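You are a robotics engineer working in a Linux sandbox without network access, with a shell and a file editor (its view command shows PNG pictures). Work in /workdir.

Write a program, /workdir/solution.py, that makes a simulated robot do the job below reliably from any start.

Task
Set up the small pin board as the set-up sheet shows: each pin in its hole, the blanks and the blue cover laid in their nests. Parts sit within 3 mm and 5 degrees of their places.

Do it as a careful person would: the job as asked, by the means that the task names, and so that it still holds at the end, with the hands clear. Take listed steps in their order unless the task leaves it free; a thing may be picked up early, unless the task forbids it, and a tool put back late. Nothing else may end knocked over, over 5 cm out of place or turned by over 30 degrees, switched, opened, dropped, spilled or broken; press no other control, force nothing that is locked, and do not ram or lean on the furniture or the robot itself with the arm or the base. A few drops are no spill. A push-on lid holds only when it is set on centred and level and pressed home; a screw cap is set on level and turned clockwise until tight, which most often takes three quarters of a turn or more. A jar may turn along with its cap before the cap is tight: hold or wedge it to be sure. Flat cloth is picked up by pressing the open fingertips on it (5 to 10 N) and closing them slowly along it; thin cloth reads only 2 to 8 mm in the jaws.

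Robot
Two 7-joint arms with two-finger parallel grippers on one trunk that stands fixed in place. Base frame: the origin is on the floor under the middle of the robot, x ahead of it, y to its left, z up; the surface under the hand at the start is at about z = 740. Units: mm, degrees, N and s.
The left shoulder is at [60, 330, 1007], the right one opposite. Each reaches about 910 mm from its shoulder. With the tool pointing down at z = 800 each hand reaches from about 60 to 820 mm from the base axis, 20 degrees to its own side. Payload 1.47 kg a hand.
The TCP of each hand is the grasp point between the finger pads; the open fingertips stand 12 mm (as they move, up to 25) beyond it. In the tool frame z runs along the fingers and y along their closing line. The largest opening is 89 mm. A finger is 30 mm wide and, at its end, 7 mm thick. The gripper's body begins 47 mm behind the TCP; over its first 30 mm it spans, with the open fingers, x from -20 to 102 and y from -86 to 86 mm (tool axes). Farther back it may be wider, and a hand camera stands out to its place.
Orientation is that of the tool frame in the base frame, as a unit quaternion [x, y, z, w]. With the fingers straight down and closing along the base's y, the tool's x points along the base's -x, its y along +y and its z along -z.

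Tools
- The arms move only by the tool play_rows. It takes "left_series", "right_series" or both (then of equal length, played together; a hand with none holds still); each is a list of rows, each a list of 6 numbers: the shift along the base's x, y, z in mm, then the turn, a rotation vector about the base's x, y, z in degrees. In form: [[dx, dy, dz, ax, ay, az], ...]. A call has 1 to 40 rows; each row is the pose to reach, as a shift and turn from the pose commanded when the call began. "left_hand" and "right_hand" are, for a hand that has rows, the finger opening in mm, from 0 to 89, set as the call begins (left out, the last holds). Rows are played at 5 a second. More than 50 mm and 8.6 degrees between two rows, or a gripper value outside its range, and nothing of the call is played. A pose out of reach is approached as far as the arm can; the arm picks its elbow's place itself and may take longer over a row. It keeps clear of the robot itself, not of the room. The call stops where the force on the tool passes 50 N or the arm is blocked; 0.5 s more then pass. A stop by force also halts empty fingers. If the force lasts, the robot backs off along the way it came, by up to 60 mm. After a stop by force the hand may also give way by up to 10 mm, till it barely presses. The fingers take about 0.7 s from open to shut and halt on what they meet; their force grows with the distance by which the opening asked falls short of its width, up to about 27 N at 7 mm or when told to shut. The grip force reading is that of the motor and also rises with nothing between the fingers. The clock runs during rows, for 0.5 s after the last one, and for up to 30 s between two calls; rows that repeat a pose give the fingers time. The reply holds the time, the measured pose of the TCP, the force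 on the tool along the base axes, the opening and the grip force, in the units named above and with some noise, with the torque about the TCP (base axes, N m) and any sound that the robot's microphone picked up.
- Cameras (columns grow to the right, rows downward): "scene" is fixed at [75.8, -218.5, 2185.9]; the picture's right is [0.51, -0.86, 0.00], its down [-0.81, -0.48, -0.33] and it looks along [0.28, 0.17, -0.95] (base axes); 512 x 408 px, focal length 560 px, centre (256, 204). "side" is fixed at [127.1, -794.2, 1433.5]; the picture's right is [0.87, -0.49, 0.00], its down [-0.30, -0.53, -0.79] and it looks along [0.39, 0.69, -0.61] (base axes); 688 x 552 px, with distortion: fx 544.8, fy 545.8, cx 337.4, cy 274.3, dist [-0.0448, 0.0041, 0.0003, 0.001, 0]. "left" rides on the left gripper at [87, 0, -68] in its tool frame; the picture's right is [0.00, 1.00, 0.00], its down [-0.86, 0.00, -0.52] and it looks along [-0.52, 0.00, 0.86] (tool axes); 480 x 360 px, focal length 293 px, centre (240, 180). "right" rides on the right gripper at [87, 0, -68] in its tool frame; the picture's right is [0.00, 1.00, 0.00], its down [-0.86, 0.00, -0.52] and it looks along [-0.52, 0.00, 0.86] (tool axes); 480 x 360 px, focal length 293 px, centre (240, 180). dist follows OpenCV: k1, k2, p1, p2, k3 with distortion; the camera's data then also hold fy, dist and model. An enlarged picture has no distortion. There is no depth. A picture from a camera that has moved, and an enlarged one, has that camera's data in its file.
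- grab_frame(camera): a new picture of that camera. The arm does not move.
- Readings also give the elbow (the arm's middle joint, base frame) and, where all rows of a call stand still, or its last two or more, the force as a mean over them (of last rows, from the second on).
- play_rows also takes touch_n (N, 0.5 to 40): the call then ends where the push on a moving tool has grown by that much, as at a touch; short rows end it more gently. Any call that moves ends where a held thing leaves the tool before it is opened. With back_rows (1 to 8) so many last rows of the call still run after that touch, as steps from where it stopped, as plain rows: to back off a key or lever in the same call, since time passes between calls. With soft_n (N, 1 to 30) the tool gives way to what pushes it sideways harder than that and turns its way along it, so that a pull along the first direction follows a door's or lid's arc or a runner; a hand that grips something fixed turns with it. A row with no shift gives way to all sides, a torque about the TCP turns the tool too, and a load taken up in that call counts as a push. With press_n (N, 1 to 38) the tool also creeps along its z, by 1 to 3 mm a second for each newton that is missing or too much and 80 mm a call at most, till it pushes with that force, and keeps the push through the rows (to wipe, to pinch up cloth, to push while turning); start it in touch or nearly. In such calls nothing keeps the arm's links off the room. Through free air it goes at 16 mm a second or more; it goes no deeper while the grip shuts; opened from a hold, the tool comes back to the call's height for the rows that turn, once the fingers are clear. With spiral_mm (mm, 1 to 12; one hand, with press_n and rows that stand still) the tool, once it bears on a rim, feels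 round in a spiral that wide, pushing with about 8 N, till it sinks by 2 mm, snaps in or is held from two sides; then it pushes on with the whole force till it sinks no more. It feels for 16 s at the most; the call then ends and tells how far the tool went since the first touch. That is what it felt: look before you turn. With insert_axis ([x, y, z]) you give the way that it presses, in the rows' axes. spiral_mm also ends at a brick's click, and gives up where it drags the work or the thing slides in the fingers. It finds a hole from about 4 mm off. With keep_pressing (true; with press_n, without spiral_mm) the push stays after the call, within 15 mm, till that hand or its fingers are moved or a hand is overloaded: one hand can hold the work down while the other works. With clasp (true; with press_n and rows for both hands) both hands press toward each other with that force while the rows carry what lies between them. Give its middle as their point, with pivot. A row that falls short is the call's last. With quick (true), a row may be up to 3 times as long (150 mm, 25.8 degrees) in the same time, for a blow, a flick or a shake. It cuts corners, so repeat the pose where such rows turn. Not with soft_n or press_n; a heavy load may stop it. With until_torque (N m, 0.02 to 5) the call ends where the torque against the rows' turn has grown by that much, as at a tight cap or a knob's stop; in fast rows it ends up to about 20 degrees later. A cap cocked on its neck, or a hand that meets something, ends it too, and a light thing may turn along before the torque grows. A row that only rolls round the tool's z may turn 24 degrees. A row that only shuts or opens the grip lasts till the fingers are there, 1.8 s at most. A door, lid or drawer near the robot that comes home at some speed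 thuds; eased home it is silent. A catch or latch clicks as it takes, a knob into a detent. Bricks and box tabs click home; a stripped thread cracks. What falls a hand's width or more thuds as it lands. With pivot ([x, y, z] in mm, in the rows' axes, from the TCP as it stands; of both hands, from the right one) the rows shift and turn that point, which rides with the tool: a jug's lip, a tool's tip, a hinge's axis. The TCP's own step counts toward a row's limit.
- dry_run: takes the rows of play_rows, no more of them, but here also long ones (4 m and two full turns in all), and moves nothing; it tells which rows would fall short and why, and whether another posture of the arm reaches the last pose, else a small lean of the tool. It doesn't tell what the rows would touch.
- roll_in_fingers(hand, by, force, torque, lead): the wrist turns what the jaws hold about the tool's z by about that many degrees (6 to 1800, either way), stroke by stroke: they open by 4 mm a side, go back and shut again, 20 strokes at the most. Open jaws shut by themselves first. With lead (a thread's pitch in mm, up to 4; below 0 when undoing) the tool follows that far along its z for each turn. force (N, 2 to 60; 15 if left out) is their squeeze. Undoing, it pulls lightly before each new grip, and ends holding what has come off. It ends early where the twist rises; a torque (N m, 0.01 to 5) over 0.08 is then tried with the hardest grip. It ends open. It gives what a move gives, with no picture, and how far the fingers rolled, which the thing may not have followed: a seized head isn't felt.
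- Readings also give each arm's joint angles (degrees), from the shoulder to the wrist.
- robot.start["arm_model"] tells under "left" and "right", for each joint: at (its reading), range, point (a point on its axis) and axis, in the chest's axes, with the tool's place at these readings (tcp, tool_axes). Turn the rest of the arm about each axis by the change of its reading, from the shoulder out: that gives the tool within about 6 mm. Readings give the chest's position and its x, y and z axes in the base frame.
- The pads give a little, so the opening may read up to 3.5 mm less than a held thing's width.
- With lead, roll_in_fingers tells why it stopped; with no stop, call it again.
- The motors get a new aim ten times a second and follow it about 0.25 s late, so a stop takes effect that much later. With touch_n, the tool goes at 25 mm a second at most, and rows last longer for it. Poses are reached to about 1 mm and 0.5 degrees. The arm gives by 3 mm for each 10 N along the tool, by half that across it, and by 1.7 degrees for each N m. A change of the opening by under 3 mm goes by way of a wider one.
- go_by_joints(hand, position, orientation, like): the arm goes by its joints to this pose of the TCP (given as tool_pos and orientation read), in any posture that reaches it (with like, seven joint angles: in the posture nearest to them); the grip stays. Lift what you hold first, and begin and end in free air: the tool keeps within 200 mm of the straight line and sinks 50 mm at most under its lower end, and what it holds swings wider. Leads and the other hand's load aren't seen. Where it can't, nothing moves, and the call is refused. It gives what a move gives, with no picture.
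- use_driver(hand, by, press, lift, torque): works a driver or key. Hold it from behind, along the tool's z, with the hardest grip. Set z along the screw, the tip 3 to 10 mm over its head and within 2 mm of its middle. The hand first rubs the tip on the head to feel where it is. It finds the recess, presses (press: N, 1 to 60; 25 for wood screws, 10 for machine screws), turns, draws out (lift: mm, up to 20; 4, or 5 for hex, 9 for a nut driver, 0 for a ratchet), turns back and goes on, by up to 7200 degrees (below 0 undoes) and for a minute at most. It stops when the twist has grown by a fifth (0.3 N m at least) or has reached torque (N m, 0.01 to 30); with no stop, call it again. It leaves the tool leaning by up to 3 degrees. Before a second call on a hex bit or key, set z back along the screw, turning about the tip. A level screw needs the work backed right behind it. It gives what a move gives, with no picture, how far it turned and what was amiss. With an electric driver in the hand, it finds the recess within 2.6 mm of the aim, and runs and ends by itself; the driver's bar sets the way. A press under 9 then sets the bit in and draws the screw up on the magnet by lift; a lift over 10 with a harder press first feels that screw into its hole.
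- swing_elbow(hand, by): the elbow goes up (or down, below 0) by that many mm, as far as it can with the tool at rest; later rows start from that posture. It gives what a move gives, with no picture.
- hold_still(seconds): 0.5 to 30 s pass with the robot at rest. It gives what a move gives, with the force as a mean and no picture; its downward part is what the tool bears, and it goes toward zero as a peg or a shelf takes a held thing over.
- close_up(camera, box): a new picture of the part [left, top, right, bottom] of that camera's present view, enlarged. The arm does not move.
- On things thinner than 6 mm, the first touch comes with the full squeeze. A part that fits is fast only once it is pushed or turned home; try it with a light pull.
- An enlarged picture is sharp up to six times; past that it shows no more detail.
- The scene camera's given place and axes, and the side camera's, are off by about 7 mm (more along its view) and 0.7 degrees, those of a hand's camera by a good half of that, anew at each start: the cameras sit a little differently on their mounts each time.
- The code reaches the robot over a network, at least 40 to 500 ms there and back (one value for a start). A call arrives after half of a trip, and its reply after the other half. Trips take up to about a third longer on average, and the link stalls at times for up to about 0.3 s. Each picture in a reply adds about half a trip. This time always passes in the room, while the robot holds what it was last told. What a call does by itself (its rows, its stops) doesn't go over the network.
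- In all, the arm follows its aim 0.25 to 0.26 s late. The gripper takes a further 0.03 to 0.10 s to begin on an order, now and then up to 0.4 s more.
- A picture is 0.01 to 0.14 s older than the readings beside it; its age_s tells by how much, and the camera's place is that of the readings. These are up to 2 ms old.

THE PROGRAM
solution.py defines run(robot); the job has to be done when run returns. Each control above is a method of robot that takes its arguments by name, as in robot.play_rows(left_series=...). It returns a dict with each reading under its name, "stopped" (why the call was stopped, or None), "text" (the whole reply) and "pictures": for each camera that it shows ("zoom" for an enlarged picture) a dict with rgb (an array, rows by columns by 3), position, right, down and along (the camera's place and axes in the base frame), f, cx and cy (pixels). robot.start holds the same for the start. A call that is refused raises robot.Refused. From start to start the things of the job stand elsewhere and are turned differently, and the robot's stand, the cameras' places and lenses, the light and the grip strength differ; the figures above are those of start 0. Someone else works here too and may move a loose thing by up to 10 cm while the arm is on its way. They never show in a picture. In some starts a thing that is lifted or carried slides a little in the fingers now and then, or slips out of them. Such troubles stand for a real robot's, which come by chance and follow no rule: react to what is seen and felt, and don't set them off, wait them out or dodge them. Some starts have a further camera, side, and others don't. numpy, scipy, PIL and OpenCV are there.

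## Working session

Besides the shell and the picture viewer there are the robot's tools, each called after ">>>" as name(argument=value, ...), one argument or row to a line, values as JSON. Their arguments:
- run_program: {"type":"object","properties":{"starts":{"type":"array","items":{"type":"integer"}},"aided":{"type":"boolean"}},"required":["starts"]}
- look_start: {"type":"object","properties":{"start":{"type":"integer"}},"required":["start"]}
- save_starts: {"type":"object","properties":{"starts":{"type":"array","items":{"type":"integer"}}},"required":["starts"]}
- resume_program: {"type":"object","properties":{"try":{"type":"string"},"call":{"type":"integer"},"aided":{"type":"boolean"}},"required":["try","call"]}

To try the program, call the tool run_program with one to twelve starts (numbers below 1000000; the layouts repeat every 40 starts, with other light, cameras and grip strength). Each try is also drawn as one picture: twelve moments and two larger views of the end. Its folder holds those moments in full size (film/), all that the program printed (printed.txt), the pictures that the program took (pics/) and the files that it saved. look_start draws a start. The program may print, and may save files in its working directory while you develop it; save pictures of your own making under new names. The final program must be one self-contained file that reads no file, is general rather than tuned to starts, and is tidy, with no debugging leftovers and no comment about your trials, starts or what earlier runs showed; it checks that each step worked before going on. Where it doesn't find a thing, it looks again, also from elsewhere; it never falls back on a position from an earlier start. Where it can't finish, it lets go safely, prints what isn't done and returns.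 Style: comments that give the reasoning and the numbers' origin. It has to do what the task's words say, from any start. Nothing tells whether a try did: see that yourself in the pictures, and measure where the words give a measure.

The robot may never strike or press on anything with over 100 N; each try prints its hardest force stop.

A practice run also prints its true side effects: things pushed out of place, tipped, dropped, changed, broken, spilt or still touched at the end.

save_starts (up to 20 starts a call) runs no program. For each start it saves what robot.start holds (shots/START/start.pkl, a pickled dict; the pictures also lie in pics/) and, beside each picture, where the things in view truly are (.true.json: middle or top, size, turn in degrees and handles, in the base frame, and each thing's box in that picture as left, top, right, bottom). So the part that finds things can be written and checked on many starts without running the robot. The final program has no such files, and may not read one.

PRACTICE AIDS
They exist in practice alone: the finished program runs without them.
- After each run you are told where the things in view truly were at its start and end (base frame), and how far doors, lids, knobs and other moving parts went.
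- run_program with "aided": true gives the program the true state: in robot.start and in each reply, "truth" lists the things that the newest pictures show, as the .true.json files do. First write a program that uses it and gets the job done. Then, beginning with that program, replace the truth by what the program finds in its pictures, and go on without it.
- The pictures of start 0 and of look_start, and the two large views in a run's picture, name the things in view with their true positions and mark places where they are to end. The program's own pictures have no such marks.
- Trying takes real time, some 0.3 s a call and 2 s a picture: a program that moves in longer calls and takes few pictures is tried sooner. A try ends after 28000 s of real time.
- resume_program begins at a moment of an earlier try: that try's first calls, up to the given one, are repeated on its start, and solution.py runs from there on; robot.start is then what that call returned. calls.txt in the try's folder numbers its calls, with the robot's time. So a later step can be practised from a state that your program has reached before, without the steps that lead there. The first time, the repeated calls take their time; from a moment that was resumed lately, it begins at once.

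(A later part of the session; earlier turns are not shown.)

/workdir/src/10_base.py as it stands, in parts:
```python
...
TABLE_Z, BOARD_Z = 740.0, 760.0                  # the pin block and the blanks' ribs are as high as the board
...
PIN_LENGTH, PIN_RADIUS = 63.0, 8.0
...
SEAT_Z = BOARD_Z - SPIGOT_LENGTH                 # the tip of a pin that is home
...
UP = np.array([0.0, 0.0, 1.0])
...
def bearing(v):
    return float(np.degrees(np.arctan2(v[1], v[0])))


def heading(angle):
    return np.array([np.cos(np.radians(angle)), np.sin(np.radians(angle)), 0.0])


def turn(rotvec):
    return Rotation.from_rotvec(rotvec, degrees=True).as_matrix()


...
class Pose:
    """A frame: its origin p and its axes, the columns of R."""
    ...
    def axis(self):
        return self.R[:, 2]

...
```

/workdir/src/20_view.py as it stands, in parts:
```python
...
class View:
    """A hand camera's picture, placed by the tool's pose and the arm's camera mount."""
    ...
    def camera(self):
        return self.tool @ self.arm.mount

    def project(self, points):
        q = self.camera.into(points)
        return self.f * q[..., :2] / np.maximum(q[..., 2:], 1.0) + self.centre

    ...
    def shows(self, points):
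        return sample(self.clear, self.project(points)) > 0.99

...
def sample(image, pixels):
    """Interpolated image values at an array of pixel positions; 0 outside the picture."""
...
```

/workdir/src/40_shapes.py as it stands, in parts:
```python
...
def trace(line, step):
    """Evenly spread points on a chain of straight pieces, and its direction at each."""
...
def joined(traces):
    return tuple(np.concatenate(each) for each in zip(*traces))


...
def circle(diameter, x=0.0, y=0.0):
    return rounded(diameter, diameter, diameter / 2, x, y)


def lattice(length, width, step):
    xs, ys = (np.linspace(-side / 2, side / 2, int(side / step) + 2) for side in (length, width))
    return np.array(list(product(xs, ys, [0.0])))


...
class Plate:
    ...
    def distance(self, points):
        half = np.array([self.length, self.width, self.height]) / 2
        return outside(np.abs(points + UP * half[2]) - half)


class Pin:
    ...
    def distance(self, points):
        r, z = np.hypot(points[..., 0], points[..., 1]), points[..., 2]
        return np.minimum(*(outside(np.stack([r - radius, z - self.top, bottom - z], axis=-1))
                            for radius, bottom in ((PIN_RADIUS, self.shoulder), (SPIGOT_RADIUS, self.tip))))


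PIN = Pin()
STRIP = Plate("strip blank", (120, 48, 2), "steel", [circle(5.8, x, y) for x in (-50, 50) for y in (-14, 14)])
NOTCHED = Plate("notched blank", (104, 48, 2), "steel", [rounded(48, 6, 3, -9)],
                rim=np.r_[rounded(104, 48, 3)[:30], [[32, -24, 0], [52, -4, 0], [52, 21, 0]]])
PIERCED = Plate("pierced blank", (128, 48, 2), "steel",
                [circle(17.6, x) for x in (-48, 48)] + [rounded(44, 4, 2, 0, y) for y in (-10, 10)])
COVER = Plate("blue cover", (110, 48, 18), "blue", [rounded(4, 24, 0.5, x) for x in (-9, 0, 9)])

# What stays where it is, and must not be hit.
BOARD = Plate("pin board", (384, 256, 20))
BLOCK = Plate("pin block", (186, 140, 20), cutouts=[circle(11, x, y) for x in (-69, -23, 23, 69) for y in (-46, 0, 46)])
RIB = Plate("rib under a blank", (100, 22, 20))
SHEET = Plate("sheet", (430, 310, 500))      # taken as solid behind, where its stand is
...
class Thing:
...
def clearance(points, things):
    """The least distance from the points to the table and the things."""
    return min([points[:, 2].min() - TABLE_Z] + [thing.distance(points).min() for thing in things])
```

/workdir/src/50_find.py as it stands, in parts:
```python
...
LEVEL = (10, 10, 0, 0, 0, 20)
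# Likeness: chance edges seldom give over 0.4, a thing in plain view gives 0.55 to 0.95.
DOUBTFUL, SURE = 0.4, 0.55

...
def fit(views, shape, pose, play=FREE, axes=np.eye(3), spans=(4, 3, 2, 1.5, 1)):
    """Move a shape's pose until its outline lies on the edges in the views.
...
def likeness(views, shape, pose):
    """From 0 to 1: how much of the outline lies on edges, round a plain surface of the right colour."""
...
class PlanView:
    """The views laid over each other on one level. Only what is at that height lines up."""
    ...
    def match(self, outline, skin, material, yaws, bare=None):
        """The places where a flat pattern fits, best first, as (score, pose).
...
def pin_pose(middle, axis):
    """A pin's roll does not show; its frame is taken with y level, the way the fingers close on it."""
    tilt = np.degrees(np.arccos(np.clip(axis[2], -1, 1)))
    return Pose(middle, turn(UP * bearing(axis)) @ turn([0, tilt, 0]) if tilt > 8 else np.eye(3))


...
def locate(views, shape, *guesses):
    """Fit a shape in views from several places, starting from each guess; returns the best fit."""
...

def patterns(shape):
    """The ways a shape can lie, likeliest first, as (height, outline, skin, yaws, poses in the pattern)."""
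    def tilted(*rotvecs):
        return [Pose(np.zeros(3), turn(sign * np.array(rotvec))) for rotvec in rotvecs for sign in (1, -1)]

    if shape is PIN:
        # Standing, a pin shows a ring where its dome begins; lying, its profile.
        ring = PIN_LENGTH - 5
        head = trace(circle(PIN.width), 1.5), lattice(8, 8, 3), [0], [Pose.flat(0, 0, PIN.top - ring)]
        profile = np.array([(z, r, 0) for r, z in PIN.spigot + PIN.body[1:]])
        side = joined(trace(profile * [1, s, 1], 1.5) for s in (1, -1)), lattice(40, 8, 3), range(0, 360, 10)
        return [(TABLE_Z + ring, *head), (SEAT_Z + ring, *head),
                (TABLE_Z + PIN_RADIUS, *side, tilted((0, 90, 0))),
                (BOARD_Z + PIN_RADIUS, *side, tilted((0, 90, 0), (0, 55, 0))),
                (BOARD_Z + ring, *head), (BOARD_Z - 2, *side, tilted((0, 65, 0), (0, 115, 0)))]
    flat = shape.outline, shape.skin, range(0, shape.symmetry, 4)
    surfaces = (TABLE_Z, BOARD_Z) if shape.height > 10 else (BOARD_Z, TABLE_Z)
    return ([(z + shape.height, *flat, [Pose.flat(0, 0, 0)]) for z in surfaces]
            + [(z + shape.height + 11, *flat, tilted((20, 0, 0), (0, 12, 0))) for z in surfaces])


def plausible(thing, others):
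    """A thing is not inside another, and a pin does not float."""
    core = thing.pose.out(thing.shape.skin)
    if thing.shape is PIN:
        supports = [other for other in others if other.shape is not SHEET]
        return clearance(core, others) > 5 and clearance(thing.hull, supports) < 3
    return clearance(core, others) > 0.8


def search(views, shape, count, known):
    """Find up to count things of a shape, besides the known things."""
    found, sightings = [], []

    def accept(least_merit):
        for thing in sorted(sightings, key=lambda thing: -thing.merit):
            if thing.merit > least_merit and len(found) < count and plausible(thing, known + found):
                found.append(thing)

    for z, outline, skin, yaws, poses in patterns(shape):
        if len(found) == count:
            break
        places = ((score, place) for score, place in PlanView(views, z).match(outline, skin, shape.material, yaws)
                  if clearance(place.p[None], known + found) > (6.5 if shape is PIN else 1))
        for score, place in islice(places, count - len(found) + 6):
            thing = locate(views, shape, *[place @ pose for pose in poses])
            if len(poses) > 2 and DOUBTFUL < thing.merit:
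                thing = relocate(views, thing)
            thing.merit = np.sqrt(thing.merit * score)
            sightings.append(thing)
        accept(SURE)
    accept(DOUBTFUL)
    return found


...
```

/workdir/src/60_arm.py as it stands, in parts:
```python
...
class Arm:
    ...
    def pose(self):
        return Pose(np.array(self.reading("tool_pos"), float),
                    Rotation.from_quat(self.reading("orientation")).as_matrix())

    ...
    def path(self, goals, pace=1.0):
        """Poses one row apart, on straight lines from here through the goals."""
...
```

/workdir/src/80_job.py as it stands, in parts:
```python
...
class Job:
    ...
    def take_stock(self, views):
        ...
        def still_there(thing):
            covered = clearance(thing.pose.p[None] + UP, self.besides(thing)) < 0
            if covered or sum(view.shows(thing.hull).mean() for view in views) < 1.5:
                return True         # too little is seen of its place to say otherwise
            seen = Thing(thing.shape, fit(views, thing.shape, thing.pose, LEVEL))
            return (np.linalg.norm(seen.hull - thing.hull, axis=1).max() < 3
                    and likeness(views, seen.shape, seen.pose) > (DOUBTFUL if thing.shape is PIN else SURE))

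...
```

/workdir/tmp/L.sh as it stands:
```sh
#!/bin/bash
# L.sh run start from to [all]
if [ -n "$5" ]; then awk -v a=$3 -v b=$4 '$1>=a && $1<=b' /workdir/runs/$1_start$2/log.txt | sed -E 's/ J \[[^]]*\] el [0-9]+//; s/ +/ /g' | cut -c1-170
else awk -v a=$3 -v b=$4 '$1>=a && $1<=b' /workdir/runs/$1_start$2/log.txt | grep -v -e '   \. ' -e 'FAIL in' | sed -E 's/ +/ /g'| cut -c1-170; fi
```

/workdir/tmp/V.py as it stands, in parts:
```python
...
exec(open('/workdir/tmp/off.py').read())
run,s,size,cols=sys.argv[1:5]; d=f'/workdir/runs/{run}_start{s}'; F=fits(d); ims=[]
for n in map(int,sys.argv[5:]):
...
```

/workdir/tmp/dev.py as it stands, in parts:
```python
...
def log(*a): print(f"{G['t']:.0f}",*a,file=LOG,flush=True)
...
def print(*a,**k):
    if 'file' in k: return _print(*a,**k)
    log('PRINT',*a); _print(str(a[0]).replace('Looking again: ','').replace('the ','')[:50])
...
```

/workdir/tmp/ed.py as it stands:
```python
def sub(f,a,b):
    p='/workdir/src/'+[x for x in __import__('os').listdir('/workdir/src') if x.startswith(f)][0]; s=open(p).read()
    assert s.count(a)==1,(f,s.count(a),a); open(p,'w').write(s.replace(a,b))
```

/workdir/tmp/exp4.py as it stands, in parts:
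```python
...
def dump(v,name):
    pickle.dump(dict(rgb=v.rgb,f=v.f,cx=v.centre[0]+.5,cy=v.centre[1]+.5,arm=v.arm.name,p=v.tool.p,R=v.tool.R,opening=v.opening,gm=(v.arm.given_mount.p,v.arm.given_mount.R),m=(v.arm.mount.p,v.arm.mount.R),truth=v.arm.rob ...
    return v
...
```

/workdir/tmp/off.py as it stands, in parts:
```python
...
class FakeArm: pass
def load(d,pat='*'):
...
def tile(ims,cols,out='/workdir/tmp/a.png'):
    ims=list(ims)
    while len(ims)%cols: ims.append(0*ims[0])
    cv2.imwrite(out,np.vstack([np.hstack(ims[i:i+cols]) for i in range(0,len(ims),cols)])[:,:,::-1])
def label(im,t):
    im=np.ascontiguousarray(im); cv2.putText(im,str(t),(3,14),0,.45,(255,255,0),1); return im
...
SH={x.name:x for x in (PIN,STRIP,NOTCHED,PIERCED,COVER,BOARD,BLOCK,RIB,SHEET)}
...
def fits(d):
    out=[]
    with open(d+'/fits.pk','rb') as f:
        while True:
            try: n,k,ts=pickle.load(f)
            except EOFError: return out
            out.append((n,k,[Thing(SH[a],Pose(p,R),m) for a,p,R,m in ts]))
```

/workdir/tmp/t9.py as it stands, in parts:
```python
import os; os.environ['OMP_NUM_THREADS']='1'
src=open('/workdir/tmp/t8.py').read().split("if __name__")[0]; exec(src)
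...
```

```bash
cd /workdir; for s in 47 50 51 53 54 56 59 60; do echo == $s $(grep -E 'TOUR' runs/011_start$s/log.txt | cut -d' ' -f3); grep -E 'PRINT|DRY|REFUS' runs/011_start$s/log.txt | cut -c1-150; done; tmp/L.sh 011 59 255 325 a | grep -v '\. r 2 {}'; tmp/L.sh 011 51 200 420 | cut -c1-130
```

```text
== 47 48 64
== 50 47 63
== 51 76 92
398 PRINT the strip blank is not where it was
== 53 47 63
== 54 47 63
== 56 47 63
== 59 51 67
380 PRINT the left arm fell short
423 PRINT the left arm fell short
== 60 47 63
395 PRINT the left arm fell short
256 . r 3 {'right_hand': 58.0} [588.6 40.9 783.7] op 58.2 F [ 0.3 -0.6 -0.2] 
258 . r 5 {} [588. 40.3 842.3] op 58.2 F [-1. 0.8 0.4] 
260 . r 3 {'right_hand': 80.0} [588.9 41. 844.6] op 80.4 F [ 0. -0.1 -0.6] 
260 inspect v 36 strip blank [588.7 40.8 762. ] tilt 0 yaw -90 m 0.91 moved [-0.3 -0.8 0. ] err [-0.3 -0.2 1. ] tilt 0/0
260 MOVE strip blank [ 381.9 -405.9 762. ] tilt 0 yaw 105 m 0.95 -> second strip blank right cost 4.1 op 66 tilts 0 0 camz 0.0
267 . r 27 {'right_hand': 80.0} [ 382.6 -405. 845.6] op 80.4 F [-1.3 -0.3 -0.5] 
267 inspect v 37 strip blank [ 382. -405.9 762. ] tilt 0 yaw 105 m 0.97 moved [0.1 0. 0. ] err [-0. 0.1 1. ] tilt 0/0
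269 . r 2 {'right_hand': 66.0} [ 381.8 -406.4 844.4] op 66.3 F [ 0.6 -0.6 0.6] 
270 . r 3 {'touch_n': 6} [ 381.6 -406.4 822.2] op 66.3 F [0.1 0.5 0.4] 
272 . r 3 {'touch_n': 6} [ 381.3 -405.1 798.8] op 66.3 F [ 0.3 -0.2 -0.2] 
273 . r 3 {'touch_n': 6} [ 382.1 -406.6 776.2] op 66.3 F [ 0.5 -0.2 0.1] 
275 . r 3 {'right_hand': 0.0} [ 381.9 -406.6 776.4] op 47.4 F [0. 0.2 0.2] 
277 . r 6 {} [ 382.4 -406. 845.4] op 47.4 F [-0.2 -0.2 0. ] 
285 . r 38 {} [ 537. -285.2 847.5] op 47.4 F [ 0.7 -0.3 -0.8] 
290 . r 20 {} [585.6 37.9 848.4] op 47.4 F [-1.1 -0.3 -0.1] 
290 held v 38 m 0.85 slid [-0.7 0.2 -0.3] [-0. -0.2 0.2] err [-0.2 -0.8 0.6] tilt 0/0
295 . r 3 {'touch_n': 6} [586.2 38.9 811.4] op 47.4 F [ 0.3 -0.6 0.5] 
296 . r 3 {'touch_n': 6} [585. 40. 791.1] op 47.4 F [ 0.1 0.2 -0.2] 
296 held v 39 m 0.81 slid [ 0.1 -0. -0.1] [ 0. 0. -0.] err [ 0.2 -0.6 0.4] tilt 0/0
302 . r 10 {'press_n': 3} [588.7 42.3 784.1] op 47.4 F [0.9 0.1 3.3] 
303 . r 3 {'right_hand': 58.0} [587.7 41.8 782.4] op 58.6 F [ 0.1 -0.3 0.5] 
305 . r 5 {} [588. 42.4 844. ] op 58.6 F [-0.5 -0.6 -1. ] 
308 . r 3 {'right_hand': 80.0} [588.3 41.1 843.8] op 80.3 F [0.4 1. 0.7] 
308 inspect v 40 strip blank [584. 41.1 764. ] tilt 0 yaw -91 m 0.66 moved [-5. -0.6 0. ] err [0. 0.1 1. ] tilt 0/0
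308 MOVE strip blank [584. 41.1 764. ] tilt 0 yaw -91 m 0.66 -> second strip blank right cost 6.6 op 66 tilts 0 0 camz 0.0
309 . r 2 {'right_hand': 80.0} [583.8 41.8 846.1] op 80.3 F [-0.1 0.4 0.6] 
309 inspect v 41 strip blank [584. 41.2 764. ] tilt 0 yaw -91 m 0.64 moved [0. 0.1 0. ] err [0. 0.2 1. ] tilt 0/0
311 . r 2 {'right_hand': 66.0} [583.7 41.6 844.9] op 66.5 F [ 0.5 0.2 -0.2] 
312 . r 2 {'touch_n': 6} [584.4 40.6 832.7] op 66.5 F [0.6 0.3 0.4] 
314 . r 3 {'touch_n': 6} [584.4 41.6 809.1] op 66.5 F [0.3 0.3 0.3] 
315 . r 3 {'touch_n': 6} [583.4 41.3 787.8] op 66.5 F [-1. -0.4 0.1] 
318 . r 13 {'press_n': 2} [584. 41. 779.8] op 66.5 F [ 0.1 -0.4 2.8] 
320 . r 3 {'right_hand': 0.0} [583.9 42.1 783.2] op 47.4 F [-0.5 -1.2 8.4] 
322 . r 6 {} [583.2 41.8 846.5] op 47.4 F [ 0.1 -0.2 0.3] 
323 held v 42 m 0.86 slid [-0.7 0.1 -2.4] [-0.1 -0.2 0.2] err [-0.2 0.1 0.6] tilt 0/0
325 . r 3 {} [585.9 40.5 835.6] op 47.4 F [-0.6 -0.4 -0.3] 
213 inspect v 32 pin [571.2 13.8 777.5] tilt 0 yaw -0 m 0.74 moved [ 0.2 -0. 0. ] err [ 0.2 -0.2 -0.5] tilt 0/0
219 MOVE strip blank [ 468.5 -369.3 762. ] tilt 0 yaw 102 m 0.87 -> strip blank right cost 2.4 op 66 tilts 0 0 camz 0.0
222 inspect v 33 strip blank [ 468.6 -369. 762. ] tilt 0 yaw 102 m 0.97 moved [0.1 0.3 0. ] err [0.6 1. 1. ] tilt 0/0
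245 held v 34 m 0.81 slid [ 0.5 -0.1 -1. ] [0.4 0.1 0.1] err [-0.7 -0.6 0.8] tilt 0/1
249 held v 35 m 0.87 slid [ 0.1 0. -0. ] [ 0.3 -0. 0. ] err [-0.1 0. 0.9] tilt 0/1
260 inspect v 36 strip blank [538.7 41.7 762. ] tilt 0 yaw -90 m 0.88 moved [-0.3 -0.1 0. ] err [-0.3 -0.3 1. ] tilt 0/0
260 MOVE strip blank [ 312.2 -402.7 762. ] tilt 0 yaw 102 m 0.89 -> second strip blank right cost 4.4 op 66 tilts 0 0 camz 0.0
268 inspect v 37 strip blank [ 311.8 -402.8 762. ] tilt 0 yaw 102 m 0.98 moved [-0.4 -0.1 0. ] err [-0.2 0.2 1. ] tilt 0/0
291 held v 38 m 0.79 slid [-0.8 -0.1 0.3] [0.3 0.1 0.1] err [-0.4 -0. 0.2] tilt 0/1
296 held v 39 m 0.85 slid [-0. 0. -0.] [0.3 0.1 0. ] err [ 0.2 -0.9 0.4] tilt 0/1
305 inspect v 40 strip blank [533.9 40.9 764. ] tilt 0 yaw -90 m 0.73 moved [-5.1 -0.9 0. ] err [-0.1 -0.1 1. ] tilt 0/0
305 MOVE strip blank [533.9 40.9 764. ] tilt 0 yaw -90 m 0.73 -> second strip blank right cost 6.2 op 66 tilts 0 0 camz 0.0
307 inspect v 41 strip blank [533.7 41.2 764. ] tilt 0 yaw -90 m 0.69 moved [-0.2 0.3 0. ] err [-0.3 0.2 1. ] tilt 0/0
321 held v 42 m 0.79 slid [-0.8 -0. -2.5] [-0. -0.6 0.1] err [-0. 0.5 1.3] tilt 1/0
325 held v 43 m 0.87 slid [-0.4 -0. -0.1] [0. 0.3 0. ] err [-0.2 -0.2 1. ] tilt 1/0
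335 inspect v 44 strip blank [535.8 41.9 764. ] tilt 0 yaw -90 m 0.59 moved [-3.1 0.1 0. ] err [-0.2 -0.1 1. ] tilt 0/0
335 MOVE strip blank [535.8 41.9 764. ] tilt 0 yaw -90 m 0.59 -> second strip blank right cost 5.5 op 66 tilts 0 0 camz 0.0
337 inspect v 45 strip blank [535.6 41.8 764. ] tilt 0 yaw -90 m 0.60 moved [-0.3 -0.2 0. ] err [-0.4 -0.2 1. ] tilt 0/0
351 held v 46 m 0.82 slid [-1.9 -0.1 -2.5] [-0. 0. 0.3] err [ 0.1 -0.4 1.3] tilt 0/0
356 held v 47 m 0.84 slid [ 0. 0. -0.2] [-0.1 0.1 0. ] err [-0.1 -0.6 0.8] tilt 0/0
366 inspect v 48 strip blank [533.6 41.1 764. ] tilt 0 yaw -90 m 0.64 moved [-5.3 -0.7 0. ] err [-0.4 0.1 1. ] tilt 0/0
366 MOVE strip blank [533.6 41.1 764. ] tilt 0 yaw -90 m 0.64 -> second strip blank right cost 6.2 op 66 tilts 0 0 camz 0.0
367 inspect v 49 strip blank [533.8 40.9 764. ] tilt 0 yaw -90 m 0.64 moved [ 0.2 -0.2 0. ] err [-0.2 -0.1 1. ] tilt 0/0
382 held v 50 m 0.82 slid [-0.3 0. -2.4] [-0.1 0.2 0.2] err [-0.1 -0.1 1.1] tilt 0/0
387 held v 51 m 0.85 slid [ 0. -0. -0.1] [-0.1 0.1 -0. ] err [-0.2 -0.1 0.1] tilt 0/0
396 inspect v 52 strip blank [533.9 41.7 764. ] tilt 0 yaw -90 m 0.60 moved [-5. -0.1 0. ] err [-0.1 -0.3 1. ] tilt 0/0
396 MOVE strip blank [533.9 41.7 764. ] tilt 0 yaw -90 m 0.60 -> second strip blank right cost 5.8 op 66 tilts 0 0 camz 0.0
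398 PRINT the strip blank is not where it was
```

```bash
cd /workdir && python3 - <<'E'
import glob,re,numpy as np
for f in sorted(glob.glob('runs/009*/log.txt')+glob.glob('runs/01*/log.txt')):
    what=None;n=0;o=[]
    for l in open(f):
        if ' MOVE ' in l: what=l.split()[2]; n+=1
        m=re.search(r'held v (\d+) m (\S+) slid \[(.*?)\] \[(.*?)\]',l)
        if m:
            a=np.array(m[3].split(),float); r=np.array(m[4].split(),float)
            if np.linalg.norm(a)>2.8 or np.abs(r).max()>3: o.append(f'{what[:5]} v{m[1]} {a.round().astype(int)}r{r[1]:.0f}')
        if '   . ' in l and 'left the tool' in l: o.append(what[:5]+' OUT')
    print(f[5:-8],n,'; '.join(o)[:260])
E
```

```text
009_start0 26 pin v40 [-2  0  2]r-3; strip OUT; strip v137 [ 0  0 -3]r2; strip v164 [ 0  0 -3]r2; strip v178 [ 0  0 -3]r2; strip OUT; strip v245 [0 0 5]r-0; strip v259 [0 0 4]r-0
009_start2 28 
009_start26 32 pin v53 [-3  0  0]r3; pin v59 [-3  0  1]r3
009_start4 20 strip OUT
010_start1 17 pin v35 [1 0 4]r-1; pin v38 [3 0 8]r-2
010_start3 25 pin OUT; strip OUT; blue v130 [-2  0  3]r0; strip v154 [ 0  0 -3]r-0; strip v179 [-3  0  6]r-1
010_start4 11 pin OUT
010_start5 11 pin OUT; pin v54 [4 0 4]r-1
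010_start6 20 pin OUT; blue OUT
011_start47 5 
011_start50 5 
011_start51 9 strip v46 [-2  0 -2]r0
011_start53 5 
011_start54 5 
011_start56 5 
011_start59 6 
011_start60 5 
```

```bash
cd /workdir && cat >> tmp/off.py <<'E'
def loadn(d,a,b):
    fs=[f'{d}/v{i:03d}.pkl' for i in range(a,b+1)]; last={}
    for f in sorted(glob.glob(d+'/v*.pkl'))[::-1]:
        p=pickle.load(open(f,'rb')); last.setdefault(p['arm'],p)
        if len(last)==2: break
    out=[]
    for f in fs:
        p=pickle.load(open(f,'rb')); p['rgb']=cv2.imdecode(p['png'],1); a=FakeArm(); a.name=p['arm']; a.pose=Pose(p['p'],p['R']); a.opening=p['opening']
        a.mount=Pose(*last[a.name]['m']); a.cast=last[a.name]['cast']; v=View(p,a); v.truth=p['truth']; out.append(v)
    return out
def mosaic(views,z=762,x=(850,170),y=(560,-640),s=2.):
    xs,ys=np.meshgrid(np.arange(*x,-s),np.arange(*y,-s),indexing='ij'); P=np.stack([xs,ys,0*xs+z],-1)
    acc=np.zeros(P.shape,np.uint8); w=np.full(xs.shape,9.)
    for v in views:
        c=v.camera.p; r=np.hypot(xs-c[0],ys-c[1])/(c[2]-z); m=v.shows(P)&(r<w); acc[m]=sample(v.rgb,v.project(P))[m]; w[m]=r[m]
    return acc
CH={47:48,50:47,51:76,53:47,54:47,56:47,59:51,60:47}
E
cat > tmp/t13.py <<'E'
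exec(open('/workdir/tmp/off.py').read())
ims=[]
for s,a in list(CH.items()):
    d=f'/workdir/runs/011_start{s}'; S=loadn(d,a,a+15); im=mosaic(S,s=2.4)
    for t in fits(d)[0][2]:
        if t.shape is SHEET:
            a,b=t.pose.out([[-215,-155,0],[215,-155,0]]); f=lambda p:(int((560-p[1])/2.4),int((850-p[0])/2.4)); cv2.line(im,f(a),f(b),(255,0,0),1)
    ims.append(label(im,s))
tile(ims,3)
E
python3 tmp/t13.py
```

```text
(no output)
```

View /workdir/tmp/a.png

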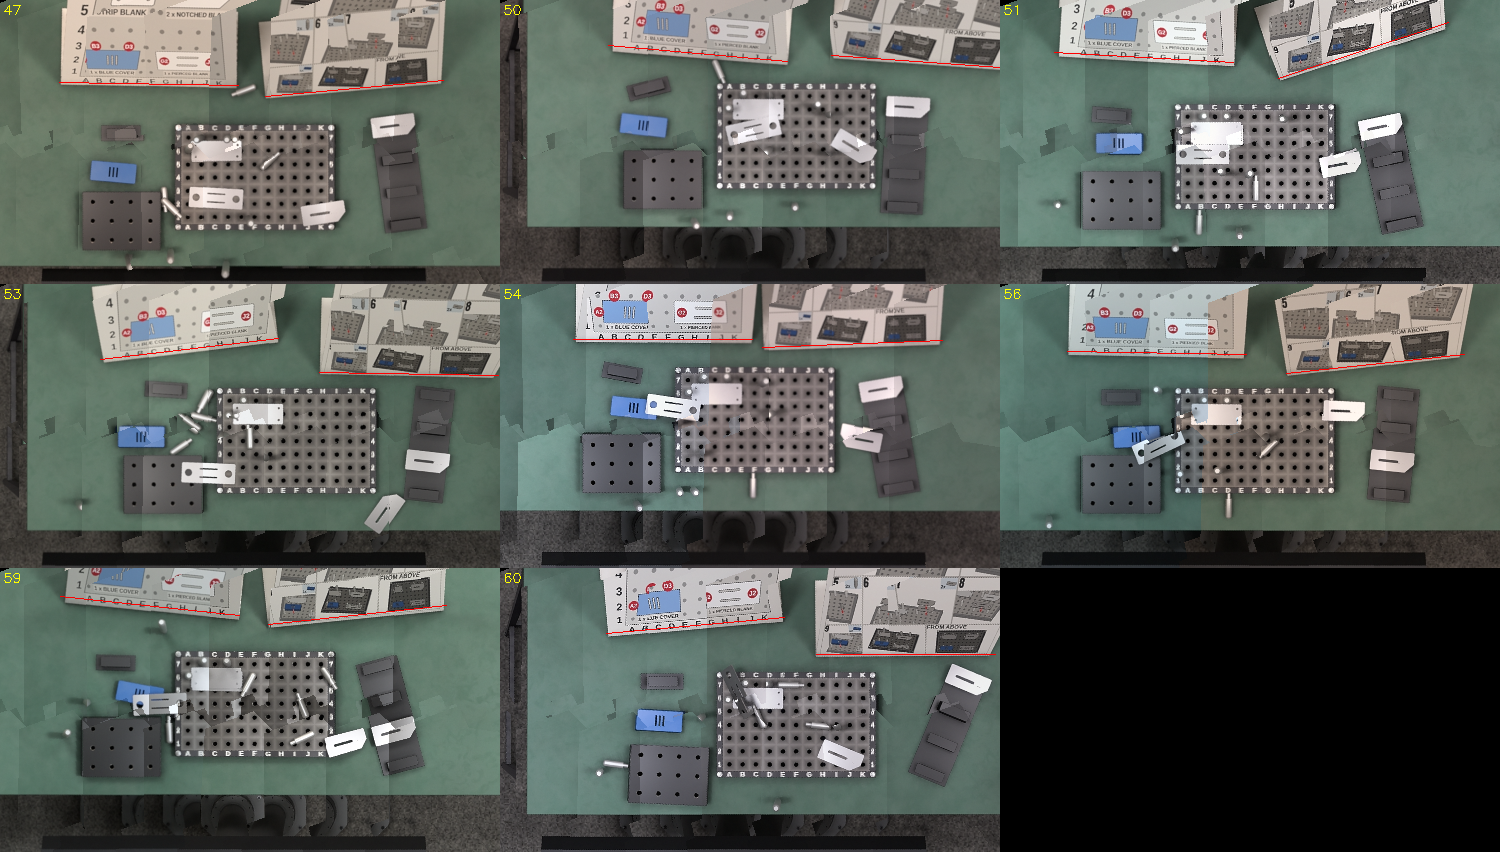

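```bash
cd /workdir && cat > tmp/ds.py <<'E'
# dataset of surveys with true pin poses: JOBS, get(job)->(views, fixtures+plates known, true pins)
import os; os.environ['OMP_NUM_THREADS']='1'
exec(open('/workdir/tmp/off.py').read()); cv2.setNumThreads(1)
from multiprocessing import Pool
JOBS=[('011',s,a+k,a+k+15) for s,a in CH.items() for k in (0,16)]+[('011',s,1,23) for s in CH]+[('010',5,37,52),('010',4,55,70),('010',1,1,23)]
def build(job):
    run,s,a,b=job; d=f'/workdir/runs/{run}_start{s}'; S=loadn(d,a,b); F=[f for f in fits(d) if f[1]=='scene']
    known=[t for t in F[1][2] if t.shape in (BOARD,BLOCK,SHEET,RIB)]
    T={}
    for v in S:
        for t in v.truth:
            if all(np.linalg.norm(np.subtract(t['centre'],c))>1.8 for c in T): T[tuple(t['centre'])]=t
    pins=[];plates=[]
    for c,t in T.items():
        c=np.array(c,float)
        if 'pin' in t['name']:
            tl=np.radians(t['tilt']); g=[pin_pose(c,np.sin(tl)*heading(y)+np.cos(tl)*UP) for y in (range(0,360,15) if t['tilt']>8 else [0])]
            g=[fit(S,PIN,x,(.3,.3,0,0,0,20)) for x in g]; p=max(g,key=lambda x:likeness(S,PIN,x)-.1*max(np.linalg.norm(x.p-c)-1,0)); pins.append(Thing(PIN,Pose(c,p.R)))
        elif 'blank' in t['name']: plates.append(t)
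    return job,([(t.shape.name,t.pose.p,t.pose.R) for t in known],[(t.pose.p,t.pose.R) for t in pins],plates)
def get(job):
    k,p,pl=pickle.load(open('/workdir/tmp/ds.pk','rb'))[job]; run,s,a,b=job
    return loadn(f'/workdir/runs/{run}_start{s}',a,b),[Thing(SH[n],Pose(x,R)) for n,x,R in k],[Thing(PIN,Pose(*x)) for x in p],pl
def rebuild():
    old=pickle.load(open('/workdir/tmp/ds.pk','rb')) if os.path.exists('/workdir/tmp/ds.pk') else {}
    with Pool(2) as p: old.update(p.map(build,[j for j in JOBS if j not in old],1))
    pickle.dump(old,open('/workdir/tmp/ds.pk','wb')); print([len(v[1]) for v in old.values()])
E
cat > tmp/t14.py <<'E'
exec(open('/workdir/tmp/ds.py').read())
rebuild()
prof=np.array([(z,r,0) for r,z in PIN.spigot+PIN.body[1:]])
out=[trace(prof*[1,s,1],1.5) for s in (1,-1)]
inner=lambda *ks:[trace(prof*[1-(1-k)*.15,s*k,1],1.5) for s in (1,-1) for k in ks]
beyond=[trace([(x,-8,0),(x,8,0)],1.5) for x in (-43,-37,37,43)]
PAT={'old':(0,out),'in.55':(3,out+inner(.55)),'in.7.4':(4,out+inner(.7,.4)),'in.55b':(3,out+inner(.55)+beyond),'only.6':(5,inner(.6)),'in.7.4b':(4,out+inner(.7,.4)+beyond)}
def one(job):
    S,known,pins,pl=get(job); R={k:[] for k in PAT}
    for z in (748,768):
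        L=[t for t in pins if t.pose.tilt>70 and abs(t.pose.p[2]-z)<6]
        if not L: continue
        PV=lru_cache(None)(lambda dz:PlanView(S,z+dz))
        for k,(dz,lines) in PAT.items():
            m=[(sc,p) for sc,p in islice(PV(dz).match(joined(lines),lattice(40,8,3),0,range(0,360,10)),400) if clearance(p.p[None],known)>6.5]
            false=[sc for sc,p in m if clearance(p.p[None],pins)>6 and all(np.linalg.norm(p.p[:2]-t['centre'][:2])>65 for t in pl) and clearance(p.p[None]+25*UP,known[1:3])>25]
            for t in L:
                sc=max([sc for sc,p in m if np.linalg.norm((p.p-t.pose.p)[:2])<8]+[0]); R[k].append((sum(f>sc for f in false),sc,false[0]))
    return R
with Pool(2) as p: R=p.map(one,JOBS[:16:2]+JOBS[16:],1)
for k in PAT:
    a=np.array(sum((r[k] for r in R),[])); print(k,len(a),'ranks',np.sort(a[:,0])[::-1][:12].astype(int),'true',np.percentile(a[:,1],[0,10,50]),'false',np.percentile(a[:,2],[50,100]))
E
time python3 tmp/t14.py
```

```text
[11, 11, 11, 11, 11, 11, 11, 11, 11, 11, 11, 11, 11, 11, 11, 11, 11, 11, 11, 11, 11, 11, 11, 11, 11, 11, 11]
old 34 ranks [41 14 11  3  1  1  1  1  0  0  0  0] true [0.46 0.51 0.69] false [0.39 0.65]
in.55 34 ranks [3 2 1 0 0 0 0 0 0 0 0 0] true [0.53 0.63 0.75] false [0.35 0.65]
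in.7.4 34 ranks [2 0 0 0 0 0 0 0 0 0 0 0] true [0.52 0.66 0.76] false [0.38 0.61]
in.55b 34 ranks [1 0 0 0 0 0 0 0 0 0 0 0] true [0.42 0.52 0.62] false [0.27 0.44]
only.6 34 ranks [0 0 0 0 0 0 0 0 0 0 0 0] true [0.57 0.77 0.83] false [0.38 0.69]
in.7.4b 34 ranks [0 0 0 0 0 0 0 0 0 0 0 0] true [0.44 0.58 0.66] false [0.33 0.46]
real	4m24.661s
user	8m35.096s
sys	0m1.672s
```

```bash
cd /workdir && python3 - <<'E'
exec(open('/workdir/tmp/ed.py').read())
s=open('src/50_find.py').read()
a=s.index('def patterns(shape):'); b=s.index('def search(')
s=s[:a]+'''def patterns(shape):
    """The ways a shape can lie, likeliest first, as (height, lines, skin, yaws, poses in the pattern)."""
    def tilted(z, *rotvecs):
        return [Pose(UP * z, turn(sign * np.array(rotvec))) for rotvec in rotvecs for sign in (1, -1)]

    if shape is PIN:
        # Standing, a pin shows a ring where its dome begins.
        ring = PIN_LENGTH - 5
        head = trace(circle(PIN.width), 1.5), lattice(8, 8, 3), [0], [Pose.flat(0, 0, PIN.top - ring)]
        # Lying, its flanks mirror the ground and hardly show, but the gleam on its back does, 5 mm
        # over its axis. Lines across, beyond its ends, count against stripes that run on.
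        gleam = np.array([(0.94 * z, 0.6 * r, 0) for r, z in PIN.spigot + PIN.body[1:]])
        lines = [gleam, gleam * [1, -1, 1], [(-39, -8, 0), (-39, 8, 0)], [(39, -8, 0), (39, 8, 0)]]
        back = joined(trace(line, 1.5) for line in lines), lattice(40, 8, 3), range(0, 360, 10)
        return [(TABLE_Z + ring, *head), (SEAT_Z + ring, *head), (BOARD_Z + ring, *head),
                (TABLE_Z + PIN_RADIUS + 5, *back, tilted(-5, (0, 90, 0))),
                (BOARD_Z + PIN_RADIUS + 5, *back, tilted(-5, (0, 90, 0), (0, 55, 0))),
                (BOARD_Z + 3, *back, tilted(-5, (0, 65, 0), (0, 115, 0)))]
    flat = shape.outline, shape.skin, range(0, shape.symmetry, 4)
    surfaces = (TABLE_Z, BOARD_Z) if shape.height > 10 else (BOARD_Z, TABLE_Z)
    return ([(z + shape.height, *flat, [Pose.flat(0, 0, 0)]) for z in surfaces]
            + [(z + shape.height + 11, *flat, tilted(0, (20, 0, 0), (0, 12, 0))) for z in surfaces])


def plausible(thing, others):
    """Whether a thing can be where it seems to be, among the others."""
    skin, hull = thing.pose.out(thing.shape.skin), thing.hull
    parts = [other for other in others if other.shape in PARTS]
    if clearance(skin + 10 * UP, [other for other in others if other.shape is SHEET]) < 10:
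        return False        # a drawing on a sheet
    if thing.shape is not PIN:
        # Parts may lie across each other, but one that coincides with another is that one seen twice.
        return clearance(skin, others) > -2 and all(np.mean(part.distance(skin) < 6) < 0.8 for part in parts)
    # A pin is not seen through a part, and it is borne on both sides of its middle.
    hidden = any(clearance(thing.pose.p + UP * np.c_[0:40], [part]) < 0 for part in parts)
    borne = np.min([hull[:, 2] - TABLE_Z] + [other.distance(hull) for other in others], axis=0) < 3.5
    levers = (hull[borne] - thing.pose.p) @ heading(bearing(thing.pose.axis))
    return not hidden and clearance(skin, others) > 5 and borne.any() and levers.min() < 9 and levers.max() > -9


'''+s[b:]
open('src/50_find.py','w').write(s)
sub('40','''
# What stays where it is''','''PARTS = (STRIP, NOTCHED, PIERCED, COVER)

# What stays where it is''')
sub('50','''# Likeness: chance edges seldom give over 0.4, a thing in plain view gives 0.55 to 0.95.
DOUBTFUL, SURE = 0.4, 0.55''','''# Likeness: chance edges seldom give over 0.4, a thing in plain view gives 0.55 to 0.95.
DOUBTFUL, LIKELY, SURE = 0.4, 0.5, 0.64''')
s=open('src/80_job.py').read().replace('else SURE','else LIKELY'); open('src/80_job.py','w').write(s)
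E
cat > tmp/t15.py <<'E'
exec(open('/workdir/tmp/ds.py').read())
def one(job):
    S,known,pins,pl=get(job); o=[]; rec=[]; t0=time.time()
    if job[2]==1: known=[k for k in known if k.shape is not RIB]
    for sh,n in ((PIERCED,1),(STRIP,2),(NOTCHED,2),(COVER,1)):
        r=search(S,sh,n,known); known+=r
        for t in r:
            e=min([np.linalg.norm(t.pose.p-t.pose.axis-x['centre']) for x in pl if x['name']==sh.name]+[99*(sh is not COVER)])
            if t.merit<.7 or e>2: o.append(f'{sh.name[:3]} {t.merit:.2f}/{e:.0f}'); rec.append((sh.name,t.pose.p,t.pose.R,t.merit,e))
        if len(r)<n and not (sh is STRIP and len(r)==1 and job[2]>1 and job[0]=='011'): o.append(f'NO {sh.name[:3]}')
    r=search(S,PIN,12,known); E=[min(np.linalg.norm(t.pose.p-x.pose.p)+10*(t.pose.axis@x.pose.axis<0) for x in pins) for t in r]
    for t,e in zip(r,E):
        if t.merit<.58 or e>2: o.append(f'{t.merit:.2f}/{e:.0f}t{t.pose.tilt:.0f}'); rec.append(('pin',t.pose.p,t.pose.R,t.merit,e))
    for x in pins:
        if min(np.linalg.norm(t.pose.p-x.pose.p) for t in r)>8: o.append(f'MISS{x.pose.p.astype(int)}t{x.pose.tilt:.0f}'); rec.append(('pin',x.pose.p,x.pose.R,0,0))
    print(job[1:3],f'{time.time()-t0:.0f}s',' | '.join(o),flush=True); return job,rec
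J=[JOBS[int(i)] for i in sys.argv[1:]] or JOBS[:16:2]+JOBS[16:]
with Pool(2) as p: pickle.dump(p.map(one,J,1),open('/workdir/tmp/t15.pk','wb'))
E
time timeout 570 python3 tmp/t15.py 0 2 4 6 8 10 12 14 24 25
```

```text
(50, 47) 71s pie 0.79/2 | str 0.68/2 | str 0.53/99 | not 0.41/48 | 0.58/1t0 | 0.57/1t0 | 0.57/1t0 | 0.56/1t0 | 0.55/1t0 | 0.53/1t0 | 0.41/222t92
(47, 48) 79s str 0.48/99 | NO not | 0.58/1t0 | 0.57/1t0 | 0.56/1t93 | 0.53/1t0 | 0.50/1t0 | 0.45/100t96 | 0.44/225t93 | 0.40/88t0 | MISS[465 -87 768]t90 | MISS[371 166 748]t90
(51, 76) 73s str 0.50/99 | str 0.44/2 | not 0.69/1 | NO not | 0.57/1t0 | 0.55/1t0 | 0.40/229t89 | MISS[399 -53 768]t90
(53, 47) 84s str 0.50/99 | not 0.45/99 | 0.58/1t0 | 0.57/1t0 | 0.53/1t90 | 0.52/1t0 | 0.44/181t54 | 0.42/223t0 | MISS[463 126 748]t90
(54, 47) 65s pie 0.77/2 | str 0.76/2 | str 0.55/10 | blu 0.63/0 | 0.58/1t0 | 0.55/1t0 | 0.44/407t115
(56, 47) 92s pie 0.53/0 | str 0.48/99 | not 0.67/4 | not 0.52/17 | blu 0.59/0 | 0.56/1t0 | 0.54/1t0 | 0.44/265t87 | MISS[455 -83 768]t90 | MISS[482 149 772]t0
(59, 51) 84s str 0.52/2 | str 0.47/99 | NO not | NO blu | 0.55/1t0 | MISS[ 442 -164  768]t90
(5, 37) 39s 0.56/1t0 | 0.43/112t90 | 0.42/30t0 | MISS[461 -47 768]t90
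(60, 47) 82s NO pie | str 0.57/99 | str 0.53/0 | not 0.42/47 | 0.59/2t0 | 0.57/1t0 | 0.54/1t90 | 0.49/0t90 | 0.45/230t55 | 0.45/2t87
(4, 55) 43s blu 0.69/0 | 0.58/1t0 | 0.57/1t0 | 0.56/1t0 | 0.55/1t0 | 0.44/124t90
real	6m15.137s
user	11m40.916s
sys	0m0.837s
```

```bash
cd /workdir && cat > tmp/t16.py <<'E'
exec(open('/workdir/tmp/ds.py').read())
import cProfile,pstats
R=pickle.load(open('/workdir/tmp/t15.pk','rb'))
pr=cProfile.Profile(); pr.enable()
for job,rec in R:
    miss=[Pose(p,M) for n,p,M,m,e in rec if m==0 and Pose(p,M).tilt>45]
    if not miss: continue
    S,known,pins,pl=get(job)
    for x in miss:
        z,lines,skin,yaws,poses=patterns(PIN)[4 if x.p[2]>760 else 3]
        m=[(sc,p) for sc,p in islice(PlanView(S,z).match(lines,skin,0,yaws),300) if clearance(p.p[None],known)>6.5]
        i=next((i for i,(sc,p) in enumerate(m) if np.linalg.norm((p.p-x.p)[:2])<12),None)
        print(job[1],x.p,round(x.yaw),'true like',round(likeness(S,PIN,x),2),'rank',i,end=' ')
        if i is not None:
            t=locate(S,PIN,*[m[i][1]@q for q in poses]); print(round(m[i][0],2),m[i][1].p-x.p,t.pose.p-x.p,round(t.pose.tilt),round(t.pose.yaw),round(t.merit,2),plausible(t,known),[tuple(p.p[:2].astype(int).tolist()) for sc,p in m[:min(i,6)]])
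pr.disable(); pstats.Stats(pr).sort_stats('tottime').print_stats(7)
E
python3 tmp/t16.py | cut -c1-220 | grep -v '^$'
```

```text
47 [465. -87. 768.] 138 true like 0.36 rank 0 0.68 [ 1. -1.  5.] [ 2.05 -1.15 -3.92] 84 128 0.42 False []
47 [371. 166. 748.] 3 true like 0.36 rank 1 0.44 [ 0.5 -0.5  5. ] [-0.2  -0.48  0.  ] 90 3 0.35 True [(635, -23)]
51 [399. -53. 768.] -179 true like 0.38 rank 0 0.68 [ 1.  -0.5  5. ] [-0.39 -1.11  0.  ] 90 179 0.41 True []
53 [463. 126. 748.] 123 true like 0.64 rank 2 0.67 [1.5 0.5 5. ] [ 1.14 -0.28 -2.17] 97 120 0.52 False [(569, 71), (518, 108)]
56 [455. -83. 768.] -43 true like 0.39 rank 0 0.65 [-1.  1.  5.] [-0.66  1.09 -2.42] 98 -49 0.37 False []
59 [ 442. -164.  768.] -65 true like 0.51 rank 1 0.65 [0. 1. 5.] [-0.66  1.15 -3.12] 88 -66 0.51 False [(571, -34)]
5 [461. -47. 768.] 106 true like 0.38 rank 0 0.76 [ 2.  -0.5  5. ] [ 1.78 -1.   -3.01] 89 100 0.39 False []
         2238214 function calls (2224259 primitive calls) in 22.939 seconds
   Ordered by: internal time
   List reduced from 375 to 7 due to restriction <7>
   ncalls  tottime  percall  cumtime  percall filename:lineno(function)
      756   14.311    0.019   14.311    0.019 {filter2D}
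      336    2.040    0.006    2.040    0.006 {warpPerspective}
        7    1.149    0.164    5.021    0.717 /workdir/src/50_find.py:107(__init__)
    85729    0.709    0.000    0.709    0.000 {method 'reduce' of 'numpy.ufunc' objects}
      336    0.393    0.001    0.625    0.002 /workdir/src/50_find.py:126(<genexpr>)
     2107    0.358    0.000   14.889    0.007 /workdir/src/50_find.py:142(match)
       96    0.315    0.003    0.315    0.003 {imdecode}
```

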